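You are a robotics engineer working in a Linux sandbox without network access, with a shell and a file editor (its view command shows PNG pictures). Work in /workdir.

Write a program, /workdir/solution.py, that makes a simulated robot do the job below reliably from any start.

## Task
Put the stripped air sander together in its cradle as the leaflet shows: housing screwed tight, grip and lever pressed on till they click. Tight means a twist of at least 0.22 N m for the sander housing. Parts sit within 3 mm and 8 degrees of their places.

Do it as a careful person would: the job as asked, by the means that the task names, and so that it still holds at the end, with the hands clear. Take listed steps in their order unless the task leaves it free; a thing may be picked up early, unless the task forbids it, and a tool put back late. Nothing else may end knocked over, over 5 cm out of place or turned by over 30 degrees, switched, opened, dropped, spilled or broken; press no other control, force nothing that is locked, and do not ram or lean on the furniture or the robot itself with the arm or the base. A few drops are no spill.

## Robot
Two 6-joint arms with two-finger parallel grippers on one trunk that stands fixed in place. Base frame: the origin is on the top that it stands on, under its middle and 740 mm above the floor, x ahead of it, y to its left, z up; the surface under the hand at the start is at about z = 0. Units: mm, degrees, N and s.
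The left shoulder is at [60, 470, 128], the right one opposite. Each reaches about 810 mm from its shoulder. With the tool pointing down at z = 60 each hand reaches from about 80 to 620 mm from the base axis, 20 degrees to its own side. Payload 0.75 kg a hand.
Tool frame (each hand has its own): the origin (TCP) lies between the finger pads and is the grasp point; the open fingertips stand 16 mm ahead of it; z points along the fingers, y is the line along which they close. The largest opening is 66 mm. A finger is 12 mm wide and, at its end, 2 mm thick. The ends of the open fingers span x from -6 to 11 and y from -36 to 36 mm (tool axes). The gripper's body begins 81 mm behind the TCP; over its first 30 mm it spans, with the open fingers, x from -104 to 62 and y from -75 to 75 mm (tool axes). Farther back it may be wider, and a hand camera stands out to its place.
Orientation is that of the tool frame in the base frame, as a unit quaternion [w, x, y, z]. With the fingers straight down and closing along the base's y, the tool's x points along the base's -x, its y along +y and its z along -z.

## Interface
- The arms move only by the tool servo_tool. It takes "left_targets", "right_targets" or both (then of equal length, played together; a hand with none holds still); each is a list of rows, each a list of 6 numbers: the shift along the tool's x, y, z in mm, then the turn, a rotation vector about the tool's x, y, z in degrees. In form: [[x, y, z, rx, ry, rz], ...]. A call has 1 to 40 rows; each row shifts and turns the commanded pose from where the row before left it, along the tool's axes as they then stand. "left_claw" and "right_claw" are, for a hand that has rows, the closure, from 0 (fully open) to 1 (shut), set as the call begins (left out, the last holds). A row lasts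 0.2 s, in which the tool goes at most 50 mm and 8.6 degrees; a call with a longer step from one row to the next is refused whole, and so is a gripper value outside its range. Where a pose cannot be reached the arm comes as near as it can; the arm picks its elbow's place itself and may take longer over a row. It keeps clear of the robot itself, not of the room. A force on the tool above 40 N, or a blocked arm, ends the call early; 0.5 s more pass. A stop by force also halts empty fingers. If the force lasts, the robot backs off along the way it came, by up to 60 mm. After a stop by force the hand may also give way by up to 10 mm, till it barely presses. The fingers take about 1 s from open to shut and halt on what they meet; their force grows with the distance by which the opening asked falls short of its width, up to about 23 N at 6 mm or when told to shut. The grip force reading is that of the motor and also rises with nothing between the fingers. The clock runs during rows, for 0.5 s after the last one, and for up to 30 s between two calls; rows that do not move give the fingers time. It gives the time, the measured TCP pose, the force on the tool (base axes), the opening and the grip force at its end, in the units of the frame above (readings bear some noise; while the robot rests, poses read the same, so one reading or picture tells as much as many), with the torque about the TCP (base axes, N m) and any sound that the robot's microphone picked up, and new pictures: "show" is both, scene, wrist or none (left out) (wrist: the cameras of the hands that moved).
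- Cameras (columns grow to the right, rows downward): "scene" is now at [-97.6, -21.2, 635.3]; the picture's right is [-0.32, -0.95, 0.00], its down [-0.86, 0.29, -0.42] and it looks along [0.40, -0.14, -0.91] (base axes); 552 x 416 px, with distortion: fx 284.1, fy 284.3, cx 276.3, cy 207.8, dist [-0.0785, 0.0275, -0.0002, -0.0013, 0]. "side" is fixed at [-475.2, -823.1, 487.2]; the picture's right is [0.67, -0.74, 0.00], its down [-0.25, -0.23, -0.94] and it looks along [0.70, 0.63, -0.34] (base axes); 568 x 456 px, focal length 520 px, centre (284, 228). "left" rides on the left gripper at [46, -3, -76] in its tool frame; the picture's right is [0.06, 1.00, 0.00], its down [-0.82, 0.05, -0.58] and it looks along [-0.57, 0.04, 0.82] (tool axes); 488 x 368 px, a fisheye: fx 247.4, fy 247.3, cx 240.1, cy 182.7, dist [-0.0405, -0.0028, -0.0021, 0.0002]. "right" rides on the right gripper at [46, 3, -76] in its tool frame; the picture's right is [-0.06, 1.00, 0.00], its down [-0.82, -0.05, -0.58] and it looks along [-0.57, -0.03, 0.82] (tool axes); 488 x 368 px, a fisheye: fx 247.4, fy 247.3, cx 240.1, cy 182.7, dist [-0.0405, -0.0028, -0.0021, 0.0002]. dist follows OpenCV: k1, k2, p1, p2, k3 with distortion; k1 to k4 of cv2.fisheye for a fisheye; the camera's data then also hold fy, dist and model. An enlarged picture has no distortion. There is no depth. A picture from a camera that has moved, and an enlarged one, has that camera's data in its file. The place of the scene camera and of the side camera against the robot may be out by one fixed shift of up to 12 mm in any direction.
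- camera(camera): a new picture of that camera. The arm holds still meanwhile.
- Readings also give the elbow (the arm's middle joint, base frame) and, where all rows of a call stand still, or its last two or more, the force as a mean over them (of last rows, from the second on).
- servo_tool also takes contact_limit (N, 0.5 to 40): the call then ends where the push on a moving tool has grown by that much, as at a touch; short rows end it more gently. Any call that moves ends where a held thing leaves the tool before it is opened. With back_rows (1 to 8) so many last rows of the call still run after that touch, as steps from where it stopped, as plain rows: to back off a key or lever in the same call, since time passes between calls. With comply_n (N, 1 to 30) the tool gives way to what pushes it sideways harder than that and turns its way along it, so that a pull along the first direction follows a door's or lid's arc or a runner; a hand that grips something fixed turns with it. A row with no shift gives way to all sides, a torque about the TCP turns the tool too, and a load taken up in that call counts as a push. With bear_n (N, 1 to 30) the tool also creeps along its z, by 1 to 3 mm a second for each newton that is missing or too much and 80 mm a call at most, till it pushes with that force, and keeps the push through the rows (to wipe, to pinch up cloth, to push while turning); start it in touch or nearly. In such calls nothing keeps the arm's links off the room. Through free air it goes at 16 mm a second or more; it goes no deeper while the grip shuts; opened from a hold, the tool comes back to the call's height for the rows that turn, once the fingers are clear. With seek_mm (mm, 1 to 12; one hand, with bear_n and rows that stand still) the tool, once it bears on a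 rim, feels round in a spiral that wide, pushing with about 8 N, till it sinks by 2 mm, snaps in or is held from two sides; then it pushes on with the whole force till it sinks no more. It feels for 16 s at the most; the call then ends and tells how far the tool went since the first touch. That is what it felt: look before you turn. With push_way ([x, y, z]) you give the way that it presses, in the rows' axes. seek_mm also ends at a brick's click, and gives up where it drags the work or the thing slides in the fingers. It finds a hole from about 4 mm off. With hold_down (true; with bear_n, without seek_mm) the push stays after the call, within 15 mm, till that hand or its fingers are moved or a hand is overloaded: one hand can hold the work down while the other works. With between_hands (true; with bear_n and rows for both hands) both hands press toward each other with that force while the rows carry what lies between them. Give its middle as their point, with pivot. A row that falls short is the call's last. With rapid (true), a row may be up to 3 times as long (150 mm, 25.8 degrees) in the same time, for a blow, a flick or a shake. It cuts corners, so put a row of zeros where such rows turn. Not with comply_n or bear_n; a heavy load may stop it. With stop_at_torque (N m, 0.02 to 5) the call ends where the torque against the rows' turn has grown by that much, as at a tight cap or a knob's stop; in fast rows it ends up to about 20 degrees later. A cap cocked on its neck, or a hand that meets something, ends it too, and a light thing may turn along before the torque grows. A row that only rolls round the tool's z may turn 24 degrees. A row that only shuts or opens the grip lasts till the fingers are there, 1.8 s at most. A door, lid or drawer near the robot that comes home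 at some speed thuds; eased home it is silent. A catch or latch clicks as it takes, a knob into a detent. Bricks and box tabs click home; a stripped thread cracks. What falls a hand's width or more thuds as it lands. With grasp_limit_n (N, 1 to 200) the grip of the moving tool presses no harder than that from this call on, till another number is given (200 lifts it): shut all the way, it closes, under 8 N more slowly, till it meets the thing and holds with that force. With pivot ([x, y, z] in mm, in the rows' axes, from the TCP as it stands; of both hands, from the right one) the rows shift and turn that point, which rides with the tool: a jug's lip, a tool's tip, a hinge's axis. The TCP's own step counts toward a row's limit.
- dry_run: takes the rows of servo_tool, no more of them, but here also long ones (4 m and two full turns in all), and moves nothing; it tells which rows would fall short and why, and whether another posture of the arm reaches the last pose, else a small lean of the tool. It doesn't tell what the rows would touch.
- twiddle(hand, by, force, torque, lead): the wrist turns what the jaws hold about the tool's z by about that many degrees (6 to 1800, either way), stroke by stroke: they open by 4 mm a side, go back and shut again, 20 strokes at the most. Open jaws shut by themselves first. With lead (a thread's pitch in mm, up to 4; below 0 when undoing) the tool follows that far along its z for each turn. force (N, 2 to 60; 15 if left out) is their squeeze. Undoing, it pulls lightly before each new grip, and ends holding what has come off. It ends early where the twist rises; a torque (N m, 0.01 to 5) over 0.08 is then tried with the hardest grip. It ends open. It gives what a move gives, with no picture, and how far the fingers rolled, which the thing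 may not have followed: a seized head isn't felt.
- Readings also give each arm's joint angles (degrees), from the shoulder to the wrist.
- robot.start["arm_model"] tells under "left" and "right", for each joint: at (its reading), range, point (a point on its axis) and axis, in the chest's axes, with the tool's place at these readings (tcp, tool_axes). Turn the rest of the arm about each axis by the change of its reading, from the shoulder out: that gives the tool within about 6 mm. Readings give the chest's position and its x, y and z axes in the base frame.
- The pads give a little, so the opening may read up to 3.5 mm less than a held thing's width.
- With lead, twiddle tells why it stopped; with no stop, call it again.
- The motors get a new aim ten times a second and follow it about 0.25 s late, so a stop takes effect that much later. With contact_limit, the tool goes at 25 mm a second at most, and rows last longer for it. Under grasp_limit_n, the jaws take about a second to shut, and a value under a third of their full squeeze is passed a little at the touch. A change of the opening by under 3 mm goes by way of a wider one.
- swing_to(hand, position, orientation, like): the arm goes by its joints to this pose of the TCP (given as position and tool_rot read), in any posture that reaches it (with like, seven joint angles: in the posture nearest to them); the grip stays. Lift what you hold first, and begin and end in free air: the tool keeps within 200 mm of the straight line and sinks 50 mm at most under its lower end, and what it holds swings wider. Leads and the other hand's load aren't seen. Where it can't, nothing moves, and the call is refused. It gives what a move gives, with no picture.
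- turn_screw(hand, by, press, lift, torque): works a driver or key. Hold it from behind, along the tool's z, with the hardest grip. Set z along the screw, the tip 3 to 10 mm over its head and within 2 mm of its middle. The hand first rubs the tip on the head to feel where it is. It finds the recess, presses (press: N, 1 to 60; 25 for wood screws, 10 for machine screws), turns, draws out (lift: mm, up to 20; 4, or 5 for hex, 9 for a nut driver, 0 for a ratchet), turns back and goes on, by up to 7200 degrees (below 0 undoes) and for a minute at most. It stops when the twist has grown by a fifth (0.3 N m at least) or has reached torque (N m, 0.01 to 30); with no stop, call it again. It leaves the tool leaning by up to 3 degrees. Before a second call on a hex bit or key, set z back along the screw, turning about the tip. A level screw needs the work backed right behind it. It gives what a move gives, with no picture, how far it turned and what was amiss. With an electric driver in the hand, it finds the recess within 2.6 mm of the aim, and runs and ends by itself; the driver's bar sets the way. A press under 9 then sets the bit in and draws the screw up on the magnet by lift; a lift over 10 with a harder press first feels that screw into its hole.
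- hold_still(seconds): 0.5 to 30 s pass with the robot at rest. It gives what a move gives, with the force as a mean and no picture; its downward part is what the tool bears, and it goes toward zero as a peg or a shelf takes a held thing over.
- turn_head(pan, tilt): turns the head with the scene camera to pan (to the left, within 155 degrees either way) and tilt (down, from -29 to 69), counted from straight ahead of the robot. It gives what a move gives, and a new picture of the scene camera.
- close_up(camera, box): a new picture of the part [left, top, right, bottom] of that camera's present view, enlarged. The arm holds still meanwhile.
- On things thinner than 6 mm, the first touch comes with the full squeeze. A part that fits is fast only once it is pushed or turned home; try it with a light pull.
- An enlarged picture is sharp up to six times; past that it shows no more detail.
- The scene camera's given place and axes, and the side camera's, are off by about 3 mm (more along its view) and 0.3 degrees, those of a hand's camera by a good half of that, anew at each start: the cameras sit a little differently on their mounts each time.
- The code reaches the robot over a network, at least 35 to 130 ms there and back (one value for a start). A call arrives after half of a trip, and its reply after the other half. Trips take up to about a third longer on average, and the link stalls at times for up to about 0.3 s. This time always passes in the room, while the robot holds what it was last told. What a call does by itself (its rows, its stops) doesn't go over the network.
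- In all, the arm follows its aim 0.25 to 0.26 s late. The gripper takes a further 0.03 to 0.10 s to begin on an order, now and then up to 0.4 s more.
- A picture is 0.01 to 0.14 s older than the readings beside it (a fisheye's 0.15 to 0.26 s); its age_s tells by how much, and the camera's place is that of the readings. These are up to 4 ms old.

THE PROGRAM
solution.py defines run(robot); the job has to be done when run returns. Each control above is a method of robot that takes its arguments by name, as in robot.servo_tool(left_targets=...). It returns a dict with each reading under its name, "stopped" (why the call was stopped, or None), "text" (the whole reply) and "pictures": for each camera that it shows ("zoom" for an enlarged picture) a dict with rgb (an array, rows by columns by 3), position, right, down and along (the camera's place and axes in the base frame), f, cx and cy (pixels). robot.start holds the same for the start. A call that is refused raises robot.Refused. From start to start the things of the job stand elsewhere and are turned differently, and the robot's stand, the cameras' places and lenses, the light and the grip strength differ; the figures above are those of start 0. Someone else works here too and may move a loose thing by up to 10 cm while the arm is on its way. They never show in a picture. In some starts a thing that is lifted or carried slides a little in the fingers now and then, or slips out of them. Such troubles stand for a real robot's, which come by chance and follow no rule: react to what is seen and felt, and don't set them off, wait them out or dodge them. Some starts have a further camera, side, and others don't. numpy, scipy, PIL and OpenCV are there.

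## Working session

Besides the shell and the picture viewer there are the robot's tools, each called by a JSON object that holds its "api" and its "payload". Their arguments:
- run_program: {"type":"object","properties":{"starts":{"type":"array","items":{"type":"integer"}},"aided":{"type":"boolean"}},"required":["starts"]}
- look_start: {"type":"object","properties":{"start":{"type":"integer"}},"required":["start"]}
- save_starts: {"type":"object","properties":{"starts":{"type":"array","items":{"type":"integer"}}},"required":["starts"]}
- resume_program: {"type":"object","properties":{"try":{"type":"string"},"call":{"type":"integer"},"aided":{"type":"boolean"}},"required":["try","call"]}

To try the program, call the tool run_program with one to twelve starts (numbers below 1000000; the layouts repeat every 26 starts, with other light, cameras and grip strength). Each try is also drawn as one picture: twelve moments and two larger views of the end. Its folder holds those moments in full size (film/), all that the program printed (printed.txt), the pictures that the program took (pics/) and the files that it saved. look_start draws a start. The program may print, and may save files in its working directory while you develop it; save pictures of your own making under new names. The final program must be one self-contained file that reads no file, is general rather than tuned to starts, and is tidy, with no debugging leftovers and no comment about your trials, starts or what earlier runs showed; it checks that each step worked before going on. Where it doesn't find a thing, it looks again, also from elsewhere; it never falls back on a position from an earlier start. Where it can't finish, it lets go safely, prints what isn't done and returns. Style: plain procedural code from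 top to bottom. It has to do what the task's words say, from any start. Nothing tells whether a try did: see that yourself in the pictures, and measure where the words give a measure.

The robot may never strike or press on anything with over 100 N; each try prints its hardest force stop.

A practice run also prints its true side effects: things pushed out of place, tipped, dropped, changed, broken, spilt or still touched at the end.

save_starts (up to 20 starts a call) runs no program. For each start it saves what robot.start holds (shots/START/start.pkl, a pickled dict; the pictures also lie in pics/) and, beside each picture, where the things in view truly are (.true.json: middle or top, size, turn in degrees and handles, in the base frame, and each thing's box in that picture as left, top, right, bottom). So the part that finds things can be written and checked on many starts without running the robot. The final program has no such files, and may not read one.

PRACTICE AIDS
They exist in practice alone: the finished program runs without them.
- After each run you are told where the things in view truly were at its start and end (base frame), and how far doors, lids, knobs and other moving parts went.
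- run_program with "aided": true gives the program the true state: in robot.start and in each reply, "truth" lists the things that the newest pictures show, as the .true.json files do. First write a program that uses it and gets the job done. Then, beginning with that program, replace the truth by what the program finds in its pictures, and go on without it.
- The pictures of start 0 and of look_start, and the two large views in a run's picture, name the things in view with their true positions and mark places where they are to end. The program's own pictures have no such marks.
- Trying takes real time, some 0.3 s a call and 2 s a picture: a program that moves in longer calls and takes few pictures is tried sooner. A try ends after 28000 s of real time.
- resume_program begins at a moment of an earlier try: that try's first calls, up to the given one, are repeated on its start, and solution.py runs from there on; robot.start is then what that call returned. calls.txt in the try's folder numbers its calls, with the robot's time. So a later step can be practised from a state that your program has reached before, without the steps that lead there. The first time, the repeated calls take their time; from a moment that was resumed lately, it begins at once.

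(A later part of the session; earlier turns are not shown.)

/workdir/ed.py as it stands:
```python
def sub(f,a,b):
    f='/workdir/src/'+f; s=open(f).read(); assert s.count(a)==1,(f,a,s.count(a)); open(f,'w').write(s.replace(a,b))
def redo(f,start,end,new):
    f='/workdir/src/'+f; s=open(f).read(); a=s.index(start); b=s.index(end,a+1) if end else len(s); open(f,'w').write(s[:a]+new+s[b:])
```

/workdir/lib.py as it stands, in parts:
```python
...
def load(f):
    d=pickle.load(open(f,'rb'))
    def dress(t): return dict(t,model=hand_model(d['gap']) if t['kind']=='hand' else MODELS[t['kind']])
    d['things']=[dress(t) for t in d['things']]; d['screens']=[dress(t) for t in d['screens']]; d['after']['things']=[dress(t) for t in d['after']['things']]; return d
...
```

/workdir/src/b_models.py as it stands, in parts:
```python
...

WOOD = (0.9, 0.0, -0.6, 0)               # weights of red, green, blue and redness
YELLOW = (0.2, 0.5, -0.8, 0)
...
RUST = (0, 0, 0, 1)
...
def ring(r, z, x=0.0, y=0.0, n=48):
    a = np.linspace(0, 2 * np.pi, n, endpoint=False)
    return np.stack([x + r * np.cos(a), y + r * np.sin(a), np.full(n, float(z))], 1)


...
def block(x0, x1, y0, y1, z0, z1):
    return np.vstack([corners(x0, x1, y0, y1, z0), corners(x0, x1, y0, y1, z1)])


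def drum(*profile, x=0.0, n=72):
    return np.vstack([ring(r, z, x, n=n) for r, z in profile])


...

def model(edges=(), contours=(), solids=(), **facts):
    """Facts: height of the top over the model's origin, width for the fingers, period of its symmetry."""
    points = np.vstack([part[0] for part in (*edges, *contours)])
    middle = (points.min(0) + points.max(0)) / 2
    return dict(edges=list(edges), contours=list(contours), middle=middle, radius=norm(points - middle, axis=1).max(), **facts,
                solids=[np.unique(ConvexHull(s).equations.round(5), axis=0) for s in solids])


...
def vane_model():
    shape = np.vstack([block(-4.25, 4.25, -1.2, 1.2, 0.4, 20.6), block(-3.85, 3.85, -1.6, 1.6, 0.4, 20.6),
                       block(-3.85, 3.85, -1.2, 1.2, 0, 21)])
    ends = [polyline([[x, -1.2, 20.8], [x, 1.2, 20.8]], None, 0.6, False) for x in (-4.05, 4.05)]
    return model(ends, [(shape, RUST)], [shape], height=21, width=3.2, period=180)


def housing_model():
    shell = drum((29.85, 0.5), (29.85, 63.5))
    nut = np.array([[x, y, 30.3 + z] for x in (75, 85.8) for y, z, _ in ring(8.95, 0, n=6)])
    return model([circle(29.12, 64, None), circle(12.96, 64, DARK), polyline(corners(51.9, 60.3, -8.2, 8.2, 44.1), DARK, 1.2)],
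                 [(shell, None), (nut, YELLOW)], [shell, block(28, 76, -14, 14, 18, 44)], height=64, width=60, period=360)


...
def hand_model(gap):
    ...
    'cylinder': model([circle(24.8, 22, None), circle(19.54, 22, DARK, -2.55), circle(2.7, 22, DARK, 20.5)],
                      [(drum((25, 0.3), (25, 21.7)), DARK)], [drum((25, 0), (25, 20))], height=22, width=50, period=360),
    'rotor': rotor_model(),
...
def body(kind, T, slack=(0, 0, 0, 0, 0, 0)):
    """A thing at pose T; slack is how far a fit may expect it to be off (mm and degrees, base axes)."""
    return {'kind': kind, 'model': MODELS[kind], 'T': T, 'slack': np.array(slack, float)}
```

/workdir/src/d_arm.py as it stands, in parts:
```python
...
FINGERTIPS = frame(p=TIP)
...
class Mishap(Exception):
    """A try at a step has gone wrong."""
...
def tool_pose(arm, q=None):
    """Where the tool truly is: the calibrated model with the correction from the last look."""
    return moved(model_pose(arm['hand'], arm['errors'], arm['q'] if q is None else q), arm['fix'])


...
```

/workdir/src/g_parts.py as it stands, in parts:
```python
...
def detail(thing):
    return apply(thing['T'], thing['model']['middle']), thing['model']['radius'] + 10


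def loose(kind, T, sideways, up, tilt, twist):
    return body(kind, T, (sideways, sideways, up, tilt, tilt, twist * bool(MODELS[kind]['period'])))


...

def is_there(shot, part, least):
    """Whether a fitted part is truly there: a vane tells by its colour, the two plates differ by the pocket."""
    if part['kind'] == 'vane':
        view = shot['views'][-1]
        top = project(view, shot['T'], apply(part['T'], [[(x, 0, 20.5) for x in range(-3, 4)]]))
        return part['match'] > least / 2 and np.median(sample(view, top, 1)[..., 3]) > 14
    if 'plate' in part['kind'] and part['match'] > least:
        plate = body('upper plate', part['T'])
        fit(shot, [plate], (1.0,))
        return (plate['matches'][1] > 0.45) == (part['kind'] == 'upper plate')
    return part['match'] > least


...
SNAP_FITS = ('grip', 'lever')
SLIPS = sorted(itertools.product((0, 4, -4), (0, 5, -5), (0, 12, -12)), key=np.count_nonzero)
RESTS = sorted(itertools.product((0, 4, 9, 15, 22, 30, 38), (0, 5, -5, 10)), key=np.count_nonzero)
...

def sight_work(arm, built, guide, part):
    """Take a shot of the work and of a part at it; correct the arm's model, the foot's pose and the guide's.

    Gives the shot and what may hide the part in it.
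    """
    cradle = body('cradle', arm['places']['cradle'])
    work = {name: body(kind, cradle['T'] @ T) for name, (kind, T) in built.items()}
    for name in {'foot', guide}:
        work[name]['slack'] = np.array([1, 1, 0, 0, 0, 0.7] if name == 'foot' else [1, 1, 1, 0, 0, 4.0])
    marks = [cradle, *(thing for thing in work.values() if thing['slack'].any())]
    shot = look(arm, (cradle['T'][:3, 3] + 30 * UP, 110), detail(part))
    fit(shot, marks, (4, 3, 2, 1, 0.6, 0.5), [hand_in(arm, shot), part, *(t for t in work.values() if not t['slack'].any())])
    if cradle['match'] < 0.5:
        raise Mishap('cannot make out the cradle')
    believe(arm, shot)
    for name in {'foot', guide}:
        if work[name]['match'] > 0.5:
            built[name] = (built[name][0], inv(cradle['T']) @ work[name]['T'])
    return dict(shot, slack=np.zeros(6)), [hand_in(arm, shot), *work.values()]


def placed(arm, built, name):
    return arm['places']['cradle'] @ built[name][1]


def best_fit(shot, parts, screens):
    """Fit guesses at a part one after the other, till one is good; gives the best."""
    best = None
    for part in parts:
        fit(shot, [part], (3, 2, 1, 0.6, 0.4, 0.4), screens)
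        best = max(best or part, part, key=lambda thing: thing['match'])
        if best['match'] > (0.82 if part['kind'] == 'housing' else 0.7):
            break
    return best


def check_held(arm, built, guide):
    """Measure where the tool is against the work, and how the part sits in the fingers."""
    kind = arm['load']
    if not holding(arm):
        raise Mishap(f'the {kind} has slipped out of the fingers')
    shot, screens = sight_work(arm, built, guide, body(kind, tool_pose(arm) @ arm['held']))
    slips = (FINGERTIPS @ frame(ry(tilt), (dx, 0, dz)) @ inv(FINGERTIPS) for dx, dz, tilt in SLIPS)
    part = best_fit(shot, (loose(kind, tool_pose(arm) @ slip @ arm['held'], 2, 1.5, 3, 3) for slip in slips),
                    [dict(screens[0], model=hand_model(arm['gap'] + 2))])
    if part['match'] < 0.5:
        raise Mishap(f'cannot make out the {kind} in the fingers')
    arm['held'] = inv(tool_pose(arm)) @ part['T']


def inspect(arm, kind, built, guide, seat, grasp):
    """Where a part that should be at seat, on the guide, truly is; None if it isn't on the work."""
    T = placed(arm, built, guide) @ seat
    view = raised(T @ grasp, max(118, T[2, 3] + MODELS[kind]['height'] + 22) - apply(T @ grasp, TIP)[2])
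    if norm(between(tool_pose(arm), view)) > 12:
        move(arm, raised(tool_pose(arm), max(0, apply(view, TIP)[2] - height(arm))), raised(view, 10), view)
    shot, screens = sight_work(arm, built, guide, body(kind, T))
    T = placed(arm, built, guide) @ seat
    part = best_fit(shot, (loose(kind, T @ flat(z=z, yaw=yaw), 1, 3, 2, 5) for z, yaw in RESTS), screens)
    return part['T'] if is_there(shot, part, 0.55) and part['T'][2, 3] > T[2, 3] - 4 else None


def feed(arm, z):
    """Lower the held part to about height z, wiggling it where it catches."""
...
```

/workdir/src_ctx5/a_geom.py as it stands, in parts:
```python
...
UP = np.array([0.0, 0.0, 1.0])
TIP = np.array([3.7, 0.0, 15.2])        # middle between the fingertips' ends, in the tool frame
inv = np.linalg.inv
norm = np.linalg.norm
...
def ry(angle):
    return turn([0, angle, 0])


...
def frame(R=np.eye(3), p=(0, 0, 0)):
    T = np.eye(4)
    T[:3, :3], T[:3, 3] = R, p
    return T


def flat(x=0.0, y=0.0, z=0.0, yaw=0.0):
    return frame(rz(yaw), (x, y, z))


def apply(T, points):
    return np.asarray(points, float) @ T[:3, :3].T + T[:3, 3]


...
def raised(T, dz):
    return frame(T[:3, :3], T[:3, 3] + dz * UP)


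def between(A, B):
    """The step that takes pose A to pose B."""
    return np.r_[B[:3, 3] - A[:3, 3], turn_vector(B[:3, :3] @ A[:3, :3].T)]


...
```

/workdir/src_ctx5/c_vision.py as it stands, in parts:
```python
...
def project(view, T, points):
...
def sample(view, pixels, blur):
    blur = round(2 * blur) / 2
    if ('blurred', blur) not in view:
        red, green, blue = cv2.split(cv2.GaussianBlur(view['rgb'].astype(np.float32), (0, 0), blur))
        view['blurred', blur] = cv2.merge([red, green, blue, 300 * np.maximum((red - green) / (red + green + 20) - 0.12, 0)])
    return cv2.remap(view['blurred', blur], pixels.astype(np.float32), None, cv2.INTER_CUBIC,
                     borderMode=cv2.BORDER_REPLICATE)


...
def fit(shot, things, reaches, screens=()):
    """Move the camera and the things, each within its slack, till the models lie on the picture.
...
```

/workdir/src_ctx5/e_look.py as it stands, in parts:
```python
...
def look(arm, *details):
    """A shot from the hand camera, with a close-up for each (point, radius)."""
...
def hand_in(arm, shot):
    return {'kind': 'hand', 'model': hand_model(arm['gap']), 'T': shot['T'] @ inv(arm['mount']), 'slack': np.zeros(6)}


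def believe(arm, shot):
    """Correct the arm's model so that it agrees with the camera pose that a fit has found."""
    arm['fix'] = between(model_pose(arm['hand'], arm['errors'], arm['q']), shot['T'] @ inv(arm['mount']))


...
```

```bash
cd /workdir && python3 - <<'E'
from ed import *
sub('c_vision.py',"""        view['blurred', blur] = cv2.merge([red, green, blue, 300 * np.maximum((red - green) / (red + green + 20) - 0.12, 0)])
""","""        rust = (red - 1.8 * green + 0.8 * blue) / (red + green + 20)
        view['blurred', blur] = cv2.merge([red, green, blue, 300 * np.maximum(rust - 0.04, 0)])
""")
sub('b_models.py',"# weights of red, green, blue and redness","# weights of red, green, blue and of the vanes' rusty hue")
sub('b_models.py','''def model(edges=(), contours=(), solids=(), **facts):
    """Facts: height of the top over the model's origin, width for the fingers, period of its symmetry."""''','''def model(edges=(), contours=(), solids=(), good=0.7, **facts):
    """Facts: height of the top over the origin, width for the fingers, period of its symmetry; good is a sure match."""''')
sub('b_models.py',"""    return dict(edges=list(edges), contours=list(contours), middle=middle, radius=norm(points - middle, axis=1).max(), **facts,
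                solids=[np.unique(ConvexHull(s).equations.round(5), axis=0) for s in solids])""","""    return dict(edges=list(edges), contours=list(contours), middle=middle, radius=norm(points - middle, axis=1).max(),
                solids=[np.unique(ConvexHull(s).equations.round(5), axis=0) for s in solids], good=good, **facts)""")
sub('b_models.py',"[(shape, RUST)], [shape], height=21","[(shape, RUST)], [shape], 0.5, height=21")
sub('b_models.py',"block(28, 76, -14, 14, 18, 44)], height=64, width=60, period=360)","block(28, 76, -14, 14, 18, 44)], 0.82,\n                 height=64, width=60, period=360)")
sub('b_models.py',"[drum((25, 0), (25, 20))], height=22","[drum((25, 0), (25, 20))], 0.62, height=22")

redo('g_parts.py','def is_there(','''    if 'plate' in part''','''def rusty(shot, points):
    """Which points show the vanes' colour."""
    view = shot['views'][-1]
    return sample(view, project(view, shot['T'], points[None]), 1)[0, :, 3] > 15


def is_there(shot, part, least):
    """Whether a fitted part is truly there: a vane tells by its colour, the two plates differ by the pocket."""
    if 'vane' in part['kind']:
        return part['match'] > least and rusty(shot, apply(part['T'], ring(1, part['model']['height'], n=8))).mean() > 0.5
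''')
sub('g_parts.py',"SLIPS = sorted(itertools.product((0, 4, -4), (0, 5, -5), (0, 12, -12)), key=np.count_nonzero)","SLIPS = ((0, 0), (4, 0), (8, 0), (-4, 0), (0, 9), (0, -9), (4, 9), (4, -9))")
redo('g_parts.py','def sight_work(','def placed(','''def best_fit(shot, parts, screens):
    """Fit guesses at a part, the likeliest first, till one is good; gives the best."""
    best = None
    for part in parts:
        fit(shot, [part], (3, 2, 1, 0.6, 0.4, 0.4), screens)
        if best is None or part['match'] > best['match'] + 0.03:
            best = part
        if best['match'] > part['model']['good']:
            break
    return best


def sight_work(arm, built, guide, part):
    """Take a shot of the work and of a part at it; correct the arm's model, the foot's pose and the guide's.

    Gives the shot and what may hide the part in it.
    """
    cradle = body('cradle', arm['places']['cradle'])
    work = {name: body(kind, cradle['T'] @ T) for name, (kind, T) in built.items()}
    for name in {'foot', guide}:
        work[name]['slack'] = np.array([1, 1, 0, 0, 0, 0.7] if name == 'foot' else [1, 1, 1, 0, 0, 4.0])
    marks = [cradle, *(thing for thing in work.values() if thing['slack'].any())]
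    shot = look(arm, (cradle['T'][:3, 3] + 30 * UP, 110), detail(part))
    fit(shot, marks, (4, 3, 2, 1, 0.6, 0.5), [hand_in(arm, shot), part, *(t for t in work.values() if not t['slack'].any())])
    if cradle['match'] < 0.5:
        raise Mishap('cannot make out the cradle')
    believe(arm, shot)
    shot['slack'] = np.zeros(6)
    if guide == 'rotor' and work[guide]['match'] < 0.75:
        turned = (dict(work[guide], T=work[guide]['T'] @ flat(yaw=yaw)) for yaw in (0, 12, -12, 24, -24, 36))
        work[guide] = best_fit(shot, turned, [hand_in(arm, shot), part, work['foot']])
    for name in {'foot', guide}:
        if work[name]['match'] > 0.5:
            built[name] = (built[name][0], inv(cradle['T']) @ work[name]['T'])
    return shot, [hand_in(arm, shot), *work.values()]


''')
s=open('src/g_parts.py').read(); a=s.rindex('def best_fit('); b=s.index('def check_held('); open('src/g_parts.py','w').write(s[:a]+s[b:])
redo('g_parts.py',"    slips = (FINGERTIPS",'def inspect(','''    tips = tool_pose(arm) @ FINGERTIPS
    guesses = (raised(tips @ frame(ry(tilt), -TIP @ ry(tilt).T) @ arm['held'], -drop)
               for drop, tilt in SLIPS if kind != 'vane' or not tilt)
    part = best_fit(shot, (loose(kind, T, 2, 1.5, 3, 3) for T in guesses), [dict(screens[0], model=hand_model(arm['gap'] + 2.6))])
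    if part['match'] < 0.65 * part['model']['good']:
        raise Mishap(f'cannot make out the {kind} in the fingers')
    arm['held'] = inv(tool_pose(arm)) @ part['T']


''')
E
cat > t28.py <<'E'
from lib import *
import re
# refit first in-hand vane fits and holder fits with the present code
for s in (0,1,2,3,5,6,7,8,9,10,11,12):
    d=f'runs/034_start{s}'; L=open(d+'/printed.txt').read().split('\n'); first=False; out=[]; hold=[]
    for i,l in enumerate(L):
        if 'take_hold c' in l: first=True; pre=[re.match(r'   \[(\S+) c',x)[1] for x in L[max(0,i-6):i] if '_vane c' in x][-1:]
        m=re.match(r'   check_held c(\d+)',l)
        if m and first:
            first=False; f=[re.match(r'   \[(\S+) c',x)[1] for x in L[max(0,i-30):i] if f' c{m[1]}]' in x][1]
            if 'vane' not in f or len(out)>=5: continue
            D=load(f'{d}/{f}.pkl'); t=D['things'][0]; A=t['T']; D['screens'][0]['model']=hand_model(4.55); fit(D['shot'],[t],D['reaches'],D['screens']); e=between(np.eye(4),inv(A)@t['T'])
            out.append(f"{t['match']:.2f}/{t['seen']} {e[0]:+.1f} {e[2]:+.1f} {e[4]:+.1f}")
            D=load(f'{d}/{pre[0]}.pkl'); t=D['things'][0]; fit(D['shot'],[t],D['reaches'],D['screens']); hold.append(f"{t['match']:.2f}{'' if is_there(D['shot'],t,.5) else '!'}")
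    print(s,' | '.join(out),'  ',*hold)
E
python3 t28.py
```

```text
0 1.00/51 -0.3 +0.3 +1.4 | 0.86/65 +0.4 -0.1 -0.4 | 0.92/62 -0.1 -0.1 -0.1 | 0.91/46 +0.0 -0.3 +1.0 | 0.88/51 -0.3 +0.2 +0.3    0.89 0.87 0.93 1.00 0.87
1 0.98/48 -1.0 +0.6 +1.3 | 1.00/23 +0.1 +0.0 +0.3 | 1.00/22 -0.1 -0.3 +0.4 | 0.47/34 +1.1 +0.0 -0.5 | 0.95/44 +0.0 -0.2 -0.0    0.96 0.88 0.89 0.88 0.86
2 0.96/46 -1.1 +0.3 +1.3 | 0.95/59 -0.2 +0.1 +0.3 | 1.00/52 +0.2 -0.0 +0.2 | 0.92/51 -0.6 -0.2 +1.2 | 1.00/48 -0.1 +0.0 +0.9    0.96 1.00 0.84 0.97 0.84
3 0.98/56 +0.3 -0.6 +0.9 | 0.98/42 -0.1 -0.1 +0.7 | 0.91/55 +0.4 +0.4 -0.5 | 0.92/49 +0.2 -0.3 +0.8 | 0.91/56 -0.4 -0.2 +0.8    0.73 0.83 0.86 0.89 0.87
5 1.00/33 -0.3 -0.0 +1.7 | 0.90/52 +0.1 +0.0 +0.2 | 0.98/41 +0.1 -0.1 +0.3 | 0.47/32 +0.2 +0.1 +0.8 | 0.46/39 +0.6 -0.1 +0.5    0.92 0.74 0.99 0.83 0.83
6 0.96/55 -0.9 -0.0 +1.2 | 0.76/50 -0.1 -0.1 +0.2 | 1.00/70 -0.0 -0.4 +0.2 | 0.86/22 -0.1 -0.1 +0.7 | 0.97/31 +0.0 -0.0 +0.3    0.96 0.84 0.92 0.93 1.00
7 0.96/54 -0.3 +0.1 +1.4 | 0.85/39 -0.3 -0.1 +0.3 | 0.77/26 -0.1 -0.3 +1.0 | 0.88/48 -0.2 +0.3 -0.6 | 0.65/37 +1.4 +0.0 -1.5    0.93 0.95 0.98 0.86 0.82
8 0.86/36 +0.2 +0.1 -0.2 | 0.86/37 -0.3 +0.0 +0.3 | 0.94/35 -0.2 -0.2 -0.1 | 1.00/38 -0.5 -0.1 +1.9 | 0.88/48 -0.7 +0.4 +1.8    1.00 0.86 0.88 0.86 0.95
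9 1.00/48 -0.7 +0.2 +1.3 | 1.00/33 -0.1 -0.0 +0.3 | 0.91/45 +0.2 +0.2 -0.5 | 0.92/38 -0.1 -0.4 +1.6 | 1.00/26 -0.5 -0.1 +1.1    0.93 0.94 0.83 0.86 0.87
10 0.93/43 -0.2 +0.3 +0.8 | 0.89/36 +0.1 -0.1 +0.4 | 0.95/44 +0.1 +0.2 -0.1 | 0.71/34 +1.1 +0.0 -1.9 | 0.82/39 +0.7 -0.0 -0.8    0.78 0.90 0.98 0.91 0.84
11 0.96/49 -0.8 +0.7 +1.3 | 1.00/35 -0.0 +0.0 +0.5 | 0.91/35 -0.3 +0.2 +1.2 | 0.92/39 +0.1 -0.2 +1.0 | 0.97/37 -0.6 +0.3 +0.5    0.89 0.92 0.91 0.97 0.89
12 0.86/66 -0.4 +0.0 +1.0 | 0.86/36 +0.3 +0.2 -0.6 | 0.87/31 -0.3 +0.1 +1.3 | 0.80/41 +0.2 -0.3 +1.0 | 0.91/32 -0.3 +0.2 +0.2    0.79 0.93 0.77 1.00 0.92
```

```bash
cd /workdir && ls && wc -l src/*.py
```

```text
ba.py
body.py
build.py
devlib.py
dims.py
ed.py
lib.py
mont.py
p.sh
pics
plot.py
runs
sh.py
shots
slides.py
solution.py
src
src_ctx2
src_ctx3
src_ctx4
src_ctx5
start0
t1.py
t10.py
t11.py
t12.py
t13.py
t14.py
t15.py
t16.py
t17.py
t18.py
t19.py
t2.py
t20.py
t21.py
t22.py
t23.py
t24.py
t25.py
t26.py
t27.py
t28.py
t3.py
t4.py
t5.py
t6.py
t7.py
t8.py
t9.py
tmp
  122 src/a_geom.py
  161 src/b_models.py
  197 src/c_vision.py
  201 src/d_arm.py
   84 src/e_look.py
   48 src/f_survey.py
  336 src/g_parts.py
  167 src/h_job.py
   20 src/t_cal.py
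   15 src/t_dry.py
   16 src/t_dry2.py
   16 src/t_ik.py
   10 src/t_pin.py
   15 src/t_sur.py
   80 src/x_dev.py
    9 src/x_draw.py
 1497 total
```

```bash
cd /workdir && cat src/a_geom.py src/b_models.py
```

```text
"""Assemble the air sander.

Every thing has a small model of its edges.  The head camera finds the things roughly; the hand
cameras measure them, and the part in the fingers, right before each grasp and each insertion.
Lengths are in mm, angles in degrees, poses are 4 x 4 matrices in the base frame.
"""
import itertools

import cv2
import numpy as np
from scipy.optimize import least_squares
from scipy.spatial import ConvexHull
from scipy.spatial.transform import Rotation


# ---------------------------------------------------------------- poses and arm geometry

SIDE = {'left': -1, 'right': 1}
UP = np.array([0.0, 0.0, 1.0])
TIP = np.array([3.7, 0.0, 15.2])        # middle between the fingertips' ends, in the tool frame
inv = np.linalg.inv
norm = np.linalg.norm


def turn(vector):
    return cv2.Rodrigues(np.radians(np.asarray(vector, float)))[0]


def turn_vector(R):
    return Rotation.from_matrix(R[:3, :3]).as_rotvec(degrees=True)


def ry(angle):
    return turn([0, angle, 0])


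def rz(angle):
    return turn([0, 0, angle])


def frame(R=np.eye(3), p=(0, 0, 0)):
    T = np.eye(4)
    T[:3, :3], T[:3, 3] = R, p
    return T


def flat(x=0.0, y=0.0, z=0.0, yaw=0.0):
    return frame(rz(yaw), (x, y, z))


def apply(T, points):
    return np.asarray(points, float) @ T[:3, :3].T + T[:3, 3]


def moved(T, step):
    """T shifted by step[:3] and turned about its own origin by step[3:], both in base axes."""
    return frame(turn(step[3:]) @ T[:3, :3], T[:3, 3] + step[:3])


def raised(T, dz):
    return frame(T[:3, :3], T[:3, 3] + dz * UP)


def between(A, B):
    """The step that takes pose A to pose B."""
    return np.r_[B[:3, 3] - A[:3, 3], turn_vector(B[:3, :3] @ A[:3, :3].T)]


def wrap(angle, period=360.0):
    return (angle + period / 2) % period - period / 2


def yaw_of(T):
    return np.degrees(np.arctan2(T[1, 0], T[0, 0]))


def tilt_of(T):
    return np.degrees(np.arccos(np.clip(T[2, 2], -1, 1)))


def tool_at(tip, yaw, lean=0.0):
    """Tool pose with the fingertips at tip, facing yaw, the fingers leaning forward from straight down."""
    R = rz(yaw) @ ry(180 - lean)
    return frame(R, np.asarray(tip, float) - R @ TIP)


def shoulder(hand):
    return np.array([60.0, -470.0 * SIDE[hand], 128.0])


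def bearing_from(hand, point):
    d = np.asarray(point)[:2] - shoulder(hand)[:2]
    return np.degrees(np.arctan2(d[1], d[0]))


def forward(hand, q):
    s = SIDE[hand]
    R = rz(s * q[0]) @ ry(q[1])
    p = shoulder(hand) + R @ [60, 0, 300]
    R = R @ ry(q[2])
    p = p + R @ [0, 0, 300]
    R = R @ rz(s * q[3]) @ ry(q[4]) @ rz(s * q[5])
    return frame(R, p + R @ [0, 0, 199.8])


def inverse(hand, T):
    """Joint angles for a tool pose, with the elbow up; beyond reach, those of the stretched arm."""
    s, upper = SIDE[hand], np.hypot(60, 300)
    wrist = T[:3, 3] - 199.8 * T[:3, 2] - shoulder(hand)
    bend = np.arccos(np.clip((wrist @ wrist - upper ** 2 - 300 ** 2) / (600 * upper), -1, 1))
    rise = np.arctan2(norm(wrist[:2]), wrist[2]) - np.arctan2(300 * np.sin(bend), upper + 300 * np.cos(bend))
    base, lift, elbow = np.degrees([np.arctan2(wrist[1], wrist[0]), rise - np.arctan2(60, 300),
                                    bend + np.arctan2(60, 300)])
    a, b, c = Rotation.from_matrix((rz(base) @ ry(lift + elbow)).T @ T[:3, :3]).as_euler('ZYZ', degrees=True)
    return np.array([s * base, lift, elbow, s * a, b, s * c])


def jacobian(pose_of, q):
    T = pose_of(q)
    return np.stack([between(T, pose_of(q + 0.01 * d)) / 0.01 for d in np.eye(6)], 1)


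# ---------------------------------------------------------------- models of the things
# An edge is (points, tangents, colour): it runs counter-clockwise round a patch that has more of
# that colour than its surroundings (None: any contrast).  A contour is the outline of a convex
# shape, which depends on the eye.  Solids hide what lies behind them.

WOOD = (0.9, 0.0, -0.6, 0)               # weights of red, green, blue and of the vanes' rusty hue
YELLOW = (0.2, 0.5, -0.8, 0)
RED = (0.6, -0.7, -0.3, 0)
RUST = (0, 0, 0, 1)
BRIGHT = (0.45, 0.45, 0.45, 0)
DARK = (-0.45, -0.45, -0.45, 0)
SLOTS = (36, 108, 180, 252, 324)


def minus(colour):
    return tuple(-c for c in colour)


def ring(r, z, x=0.0, y=0.0, n=48):
    a = np.linspace(0, 2 * np.pi, n, endpoint=False)
    return np.stack([x + r * np.cos(a), y + r * np.sin(a), np.full(n, float(z))], 1)


def corners(x0, x1, y0, y1, z):
    return np.array([[x0, y0, z], [x1, y0, z], [x1, y1, z], [x0, y1, z]], float)


def block(x0, x1, y0, y1, z0, z1):
    return np.vstack([corners(x0, x1, y0, y1, z0), corners(x0, x1, y0, y1, z1)])


def drum(*profile, x=0.0, n=72):
    return np.vstack([ring(r, z, x, n=n) for r, z in profile])


def circle(r, z, colour, x=0.0, y=0.0):
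    points = ring(r, z, x, y, int(np.clip(4 * r, 16, 110)))
    along = np.roll(points, -1, 0) - np.roll(points, 1, 0)
    return points, along / norm(along, axis=1)[:, None], colour


def polyline(points, colour, pitch, closed=True):
    points = np.array(points, float)
    if closed:
        points = np.vstack([points, points[:1]])
    steps = np.diff(points, axis=0)
    ends = np.r_[0, np.cumsum(norm(steps, axis=1))]
    count = max(2, round(ends[-1] / pitch))
    at = (np.arange(count) + 0.5) * ends[-1] / count
    k = np.searchsorted(ends, at) - 1
    along = steps[k] / norm(steps[k], axis=1)[:, None]
    return points[k] + along * (at - ends[k])[:, None], along, colour


def model(edges=(), contours=(), solids=(), good=0.7, **facts):
    """Facts: height of the top over the origin, width for the fingers, period of its symmetry; good is a sure match."""
    points = np.vstack([part[0] for part in (*edges, *contours)])
    middle = (points.min(0) + points.max(0)) / 2
    return dict(edges=list(edges), contours=list(contours), middle=middle, radius=norm(points - middle, axis=1).max(),
                solids=[np.unique(ConvexHull(s).equations.round(5), axis=0) for s in solids], good=good, **facts)


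def board(length, width, top, solids=()):
    a, b = length / 2, width / 2
    return model([polyline(corners(-a, a, -b, b, top), WOOD, 4)], solids=solids, height=top, width=width, period=180)


def foot_model():
    tab = corners(-88, -45.4, -10, 10, 29)
    return model([circle(61.6, 9.6, YELLOW), circle(3.78, 93.8, BRIGHT), circle(0.8, 85.7, BRIGHT, 20.7),
                  circle(25.8, 46.8, None), polyline(tab, None, 3, False)],
                 solids=[drum((52, 12), (52, 24), (38, 36), (26, 46.5)), block(-88, -46, -10, 10, 16, 29),
                         drum((5, 47), (5, 92), n=16), drum((2, 47), (2, 82), x=20.5, n=12)])


def plate_model(middle):
    disc = drum((25, 0.3), (25, 8.7))
    return model([circle(24.75, 9, None), middle, circle(2.9, 9, DARK, 20.5)], [(disc, None)], [disc],
                 height=9, width=50, period=360)


def rotor_model():
    slot = [[15.3, 2.45, 22], [6.8, 2.45, 22], [6.8, -2.45, 22], [15.3, -2.45, 22]]
    arc = ring(15.96, 22, n=72)[2:13] @ rz(1).T
    return model([circle(5.78, 22, DARK), *(polyline(apply(flat(yaw=a), slot), DARK, 1.2, False) for a in SLOTS),
                  *(polyline(apply(flat(yaw=a), arc), None, 1.5, False) for a in SLOTS)],
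                 solids=[drum((16, 0), (16, 20))], height=22, width=32, period=72)


def vane_model():
    shape = np.vstack([block(-4.25, 4.25, -1.2, 1.2, 0.4, 20.6), block(-3.85, 3.85, -1.6, 1.6, 0.4, 20.6),
                       block(-3.85, 3.85, -1.2, 1.2, 0, 21)])
    ends = [polyline([[x, -1.2, 20.8], [x, 1.2, 20.8]], None, 0.6, False) for x in (-4.05, 4.05)]
    return model(ends, [(shape, RUST)], [shape], 0.5, height=21, width=3.2, period=180)


def housing_model():
    shell = drum((29.85, 0.5), (29.85, 63.5))
    nut = np.array([[x, y, 30.3 + z] for x in (75, 85.8) for y, z, _ in ring(8.95, 0, n=6)])
    return model([circle(29.12, 64, None), circle(12.96, 64, DARK), polyline(corners(51.9, 60.3, -8.2, 8.2, 44.1), DARK, 1.2)],
                 [(shell, None), (nut, YELLOW)], [shell, block(28, 76, -14, 14, 18, 44)], 0.82,
                 height=64, width=60, period=360)


def grip_model():
    dome = drum((28.97, 6), *((28.97 * t, 14 + 5 * (1 - t * t) ** 0.52) for t in (1, 0.95, 0.85, 0.7, 0.5, 0.25)))
    return model([circle(28.97, 14, None)], [(dome, DARK)], [dome], height=19, width=58, period=0)


def lever_model():
    half = np.array([[43.1, 11.8, 5.3], [43.1, 11.8, 24.5], [35.7, 11.8, 24.5], [10.5, 11.8, 46.4], [-5, 18.3, 46.4],
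                     *ring(8.5, 46.4, -34.9, 9.8, 16)[4:9]])
    outline = np.vstack([half, half[::-1] * [1, -1, 1]])
    ramp, paddle = outline[[2, 3, -4, -3]], outline[3:-3]
    return model([polyline(outline[1:-1], None, 2, False), polyline(outline[[-2, -1, 0, 1]], None, 1)],
                 solids=[block(28, 43.1, -12, 12, 6, 24.5), np.vstack([ramp, ramp - 6 * UP]), np.vstack([paddle, paddle - 3 * UP])],
                 height=47, width=24, period=360)


def finger_outline(gap, side):
    """Corners of one finger: along its far inner edge, its end and its near outer edge."""
    far, near = TIP + [-5, gap / 2 - 0.15, 0], TIP + [5, gap / 2 - 0.15, 0]
    outer = near + [0, 1.55, 0]
    return np.array([far + [-10.6, 2.95, -30], far, near, outer, outer + [5.6, 14.7, -30]]) * [1, side, 1]


def hand_model(gap):
    edges, solids = [], []
    for side in (1, -1):
        edges.append(polyline(finger_outline(gap, side)[::side], None, 1.0, False))
        wedge = np.vstack([corners(-1.3, 8.7, -0.15, 1.4, 15.2), corners(-26, 22, 6.5, 36, -55)])
        solids.append((wedge + [0, gap / 2, 0]) * [1, side, 1])
    return model(edges, solids=solids)


MODELS = {
    'tray': board(240, 160, 11.4),
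    'holder': board(160, 40, 16.2, [block(-80, 80, -20, 20, 0, 16.2)]),
    'rest': board(130, 120, 11.2),
    'collar': model([circle(19.6, 6, None), circle(12.7, 6, None)], height=7, width=40, period=0),
    'cradle': board(190, 160, 11.4, [block(-90, -70, -27.6, 27.6, 0, 32)]),
    'foot': foot_model(),
    'bearing': model([circle(11.75, 8, RED), circle(7.85, 8, minus(RED)), circle(5.85, 8, DARK)],
                     solids=[drum((14, 0), (14, 8))], height=8, width=28, period=0),
    'lower plate': plate_model(circle(6.2, 9, DARK)),
    'upper plate': plate_model(circle(14.9, 9, None)),
    'cylinder': model([circle(24.8, 22, None), circle(19.54, 22, DARK, -2.55), circle(2.7, 22, DARK, 20.5)],
                      [(drum((25, 0.3), (25, 21.7)), DARK)], [drum((25, 0), (25, 20))], 0.62, height=22, width=50, period=360),
    'rotor': rotor_model(),
    'vane': vane_model(),
    'housing': housing_model(),
    'grip': grip_model(),
    'lever': lever_model(),
}


def body(kind, T, slack=(0, 0, 0, 0, 0, 0)):
    """A thing at pose T; slack is how far a fit may expect it to be off (mm and degrees, base axes)."""
    return {'kind': kind, 'model': MODELS[kind], 'T': T, 'slack': np.array(slack, float)}
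```

```bash
cd /workdir && cat src/c_vision.py
```

```text
# ---------------------------------------------------------------- measuring in pictures
# A shot is a set of views (a picture and close-ups of it) that share one camera pose T.

def camera_pose(view):
    u, _, v = np.linalg.svd(np.stack([view['right'], view['down'], view['along']], 1))
    return frame(u @ v, view['position'])


def project(view, T, points):
    x, y, z = np.moveaxis((points - T[:3, 3]) @ T[:3, :3], -1, 0)
    z = np.maximum(z, 1e-3)
    u, v = x / z, y / z
    r2 = u * u + v * v + 1e-12
    if view.get('model') == 'fisheye':
        angle = np.arctan(np.sqrt(r2))
        scale = angle * np.polyval([*view['dist'][::-1], 1], angle ** 2) / np.sqrt(r2)
        u, v = u * scale, v * scale
    elif view.get('model'):
        k1, k2, p1, p2, k3 = view['dist']
        scale = np.polyval([k3, k2, k1, 1], np.minimum(r2, 2.0))
        u, v = u * scale + 2 * p1 * u * v + p2 * (r2 + 2 * u * u), v * scale + p1 * (r2 + 2 * v * v) + 2 * p2 * u * v
    return np.stack([view['cx'] + view['f'] * u, view['cy'] + view.get('fy', view['f']) * v], -1) - 0.5


def in_picture(view, pixels, margin=3):
    height, width = view['rgb'].shape[:2]
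    inside = ((pixels > margin) & (pixels < [width - 1 - margin, height - 1 - margin])).all(-1)
    if view.get('model') == 'fisheye':
        inside &= norm(pixels - [view['cx'], view['cy']], axis=-1) < 0.93 * view['f'] - margin
    return inside


def sample(view, pixels, blur):
    blur = round(2 * blur) / 2
    if ('blurred', blur) not in view:
        red, green, blue = cv2.split(cv2.GaussianBlur(view['rgb'].astype(np.float32), (0, 0), blur))
        rust = (red - 1.8 * green + 0.8 * blue) / (red + green + 20)
        view['blurred', blur] = cv2.merge([red, green, blue, 300 * np.maximum(rust - 0.04, 0)])
    return cv2.remap(view['blurred', blur], pixels.astype(np.float32), None, cv2.INTER_CUBIC,
                     borderMode=cv2.BORDER_REPLICATE)


def contour(shape, eye, colour):
    rays = shape - eye
    ahead = rays.mean(0) / norm(rays.mean(0))
    right = np.cross(ahead, [0.31, 0.95, 0.01])
    seen = np.stack([rays @ right, rays @ np.cross(right, ahead)], 1) / (rays @ ahead)[:, None]
    loop = shape[ConvexHull(seen).vertices]
    return polyline(loop, colour, max(0.6, np.ptp(shape, axis=0).max() / 35))


def hidden(points, eye, thing, margin):
    """Which points the thing's solids, grown by margin, hide from the eye."""
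    back = inv(thing['T'])
    points, eye = apply(back, points), apply(back, eye)
    result = np.zeros(len(points), bool)
    for planes in thing['model']['solids']:
        out_at_eye = planes[:, :3] @ eye + planes[:, 3] - margin
        rate = (points - eye) @ planes[:, :3].T
        cross = -out_at_eye / np.where(abs(rate) < 1e-9, 1e-9, rate)
        result |= np.where(rate < 0, cross, 0).max(1) < np.where(rate >= 0, cross, 1).min(1).clip(max=1)
    return result


def visible_edges(thing, eye, others):
    """Points, tangents, colours and edge numbers of what the eye can see of a thing, in the base frame."""
    local_eye = apply(inv(thing['T']), eye)
    edges = thing['model']['edges'] + [contour(s, local_eye, c) for s, c in thing['model']['contours']]
    points = apply(thing['T'], np.vstack([e[0] for e in edges]))
    tangents = np.vstack([e[1] for e in edges]) @ thing['T'][:3, :3].T
    numbers = np.repeat(np.arange(len(edges)), [len(e[0]) for e in edges])
    colours = np.array([e[2] or (0, 0, 0, 0) for e in edges], float)[numbers]
    seen = ~hidden(points, eye, thing, -0.6)
    for other in others:
        if other is not thing:
            seen &= ~hidden(points, eye, other, 1.0 if other['kind'] == 'hand' else -0.3)
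    return points[seen], tangents[seen], colours[seen], numbers[seen]


def find_edges(view, T, points, tangents, colours, reach):
    """Look across each model edge, about reach mm each way, for the edge in the picture.

    Gives the distance to it (mm), how that changes as the point moves, the picture's scale there
    (pixels per mm), whether the point is in the picture, and whether an edge was found.
    """
    at = project(view, T, points)
    slope = np.stack([(project(view, T, points + 0.01 * d) - at) / 0.01 for d in np.eye(3)], 2)
    along = np.einsum('nij,nj->ni', slope, tangents)
    along /= norm(along, axis=1)[:, None] + 1e-9
    across = np.stack([-along[:, 1], along[:, 0]], 1)
    rate = np.einsum('ni,nij->nj', across, slope)
    scale = norm(rate, axis=1) + 1e-9
    inside = in_picture(view, at)
    if not inside.any():
        return np.zeros(len(at)), rate, scale, inside, inside
    span = float(np.clip(reach * np.median(scale[inside]), 2.0, 40))
    offsets = np.arange(-np.ceil(span) - 1.5, np.ceil(span) + 1.6, 0.5)
    line = at[:, None] + offsets[None, :, None] * across[:, None]
    profile = sum(sample(view, line + k * along[:, None], max(1.0, span / 10)) for k in (-1.5, 0, 1.5)) / 3
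    change, offsets = profile[:, :-2] - profile[:, 2:], offsets[1:-1]
    strength = np.where(colours.any(1)[:, None], np.einsum('nsc,nc->ns', change, colours), 0.8 * norm(change, axis=2))
    a, b, c = strength[:, :-2], strength[:, 1:-1], strength[:, 2:]
    peaks = (b >= a) & (b > c) & (b > 2.5 / max(1.0, span / 10))
    merit = peaks * np.sqrt(np.maximum(b, 0)) * np.exp(-0.5 * (offsets[1:-1] / (0.8 * span)) ** 2)
    best = (np.arange(len(at)), merit.argmax(1))
    offset = offsets[1:-1][best[1]] + 0.25 * (a[best] - c[best]) / np.minimum(a[best] - 2 * b[best] + c[best], -1e-6)
    return offset / scale, rate / scale[:, None], scale, inside, inside & peaks[best]


def fit(shot, things, reaches, screens=()):
    """Move the camera and the things, each within its slack, till the models lie on the picture.

    Screens only hide things.  Sets each thing's 'match', the share of its visible edges that were
    found in place, and 'matches', the same edge by edge.
    """
    movers = [shot, *things]
    priors = [m['T'] for m in movers]
    slack = np.concatenate([m['slack'] for m in movers])
    for reach in reaches:
        eye = shot['T'][:3, 3]
        rows, misses, noises = [], [], []
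        for k, thing in enumerate(things, 1):
            points, tangents, colours, numbers = visible_edges(thing, eye, [*things, *screens])
            thing['match'], thing['seen'], thing['matches'] = 0.0, 0, np.zeros(20)
            if len(points) < 3:
                continue
            found = [find_edges(view, shot['T'], points, tangents, colours, reach) for view in shot['views']]
            sharpest = np.argmax([f[2] * f[3] for f in found], 0), np.arange(len(points))
            miss, rate, scale, inside, good = (np.stack(column)[sharpest] for column in zip(*found))
            noise = 0.06 + 0.35 / scale
            J = np.zeros((len(points), len(slack)))
            J[:, :6] = -np.c_[rate, np.radians(np.cross(points - eye, rate))]
            J[:, 6 * k:6 * k + 6] = np.c_[rate, np.radians(np.cross(points - thing['T'][:3, 3], rate))]
            rows.append(J[good])
            misses.append(miss[good])
            noises.append(noise[good])
            thing['seen'] = int(inside.sum())
            there = good & (abs(miss) < 2.2 * noise)
            thing['match'] = float(there.sum() / max(thing['seen'], 20))
            thing['matches'] = np.bincount(numbers, there, 20) / np.bincount(numbers, inside, 20).clip(5)
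        if not rows:
            return
        J, miss, noise = np.vstack(rows) * slack, np.concatenate(misses), np.concatenate(noises)
        so_far = np.concatenate([between(p, m['T']) for p, m in zip(priors, movers)]) / np.maximum(slack, 1e-3)
        step = np.zeros(len(slack))
        for width in np.geomspace(1.0, 0.25, 8):
            spread = np.maximum(width * reach, 1.5 * noise)
            weight = (1 + ((miss - J @ step) / spread) ** 2) ** -2 / (2 * spread) ** 2
            step = np.linalg.solve((J.T * weight) @ J + np.eye(len(slack)), (J.T * weight) @ miss - so_far * (slack > 0))
        for mover, part in zip(movers, (step * slack).reshape(-1, 6)):
            mover['T'] = moved(mover['T'], part)


def edge_field(patch, colour):
    """How a patch's edges run, as complex numbers; without a colour, at twice the angle, so either contrast counts."""
    down, right = np.gradient(patch @ np.float32(colour) if colour else patch, axis=(0, 1))
    slope = -right - 1j * down
    if colour:
        return slope / (abs(slope) + 3)
    strength = np.sqrt((abs(slope) ** 2).sum(2)) + 1e-6
    return (slope ** 2).sum(2) / (strength * (strength + 4))


def scan(view, T, kinds, middle, half, step, yaws=(0,), z=0.0):
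    """Match level models against a picture over a square of the table; gives (score, pose), best first."""
    groups = {}
    for kind in kinds:
        for points, tangents, colour in MODELS[kind]['edges']:
            for (x, y, height), (dx, dy, dz) in zip(points, tangents):
                if abs(dz) < 1e-3:
                    groups.setdefault((round(height, 1), colour), []).append((x + 1j * y, dy - 1j * dx))
    groups = {key: np.array(group).T for key, group in groups.items()}
    size, count = int(max(abs(g[0]).max() for g in groups.values()) / step) + 2, int(half / step)
    axis = np.arange(-count - size, count + size + 1) * step
    x, y = np.meshgrid(middle[0] + axis, middle[1] + axis)
    scores = np.zeros((len(yaws), 2 * count + 1, 2 * count + 1), np.float32)
    for (height, colour), (points, normals) in groups.items():
        pixels = project(view, T, np.dstack([x, y, np.full(x.shape, z + height)]))
        inside = in_picture(view, pixels)
        pitch = np.median(norm(np.diff(pixels, axis=1), axis=2)[inside[:, 1:]]) if inside[:, 1:].any() else 1
        field = inside * edge_field(cv2.GaussianBlur(sample(view, pixels, np.clip(0.4 * pitch, 0.5, 8)), (0, 0), 0.8), colour)
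        field = np.dstack([field.real, field.imag]).astype(np.float32)
        for score, spin in zip(scores, np.exp(1j * np.radians(yaws))):
            at, ways = np.round(points * spin / step) + size * (1 + 1j), (normals * spin) ** (1 if colour else 2)
            kernel = np.zeros((2 * size + 1, 2 * size + 1, 2), np.float32)
            np.add.at(kernel, (at.imag.astype(int), at.real.astype(int)), np.c_[ways.real, ways.imag])
            score += cv2.matchTemplate(field, kernel, cv2.TM_CCORR)
    best, which = scores.max(0) / sum(g.shape[1] for g in groups.values()), scores.argmax(0)
    results = []
    for _ in range(5):
        row, column = np.unravel_index(best.argmax(), best.shape)
        if best[row, column] > 0:
            results.append((float(best[row, column]), flat(x[0, column + size], y[row + size, 0], z, yaws[which[row, column]])))
        cv2.circle(best, (int(column), int(row)), max(2, size // 2), 0, -1)
    return results
```

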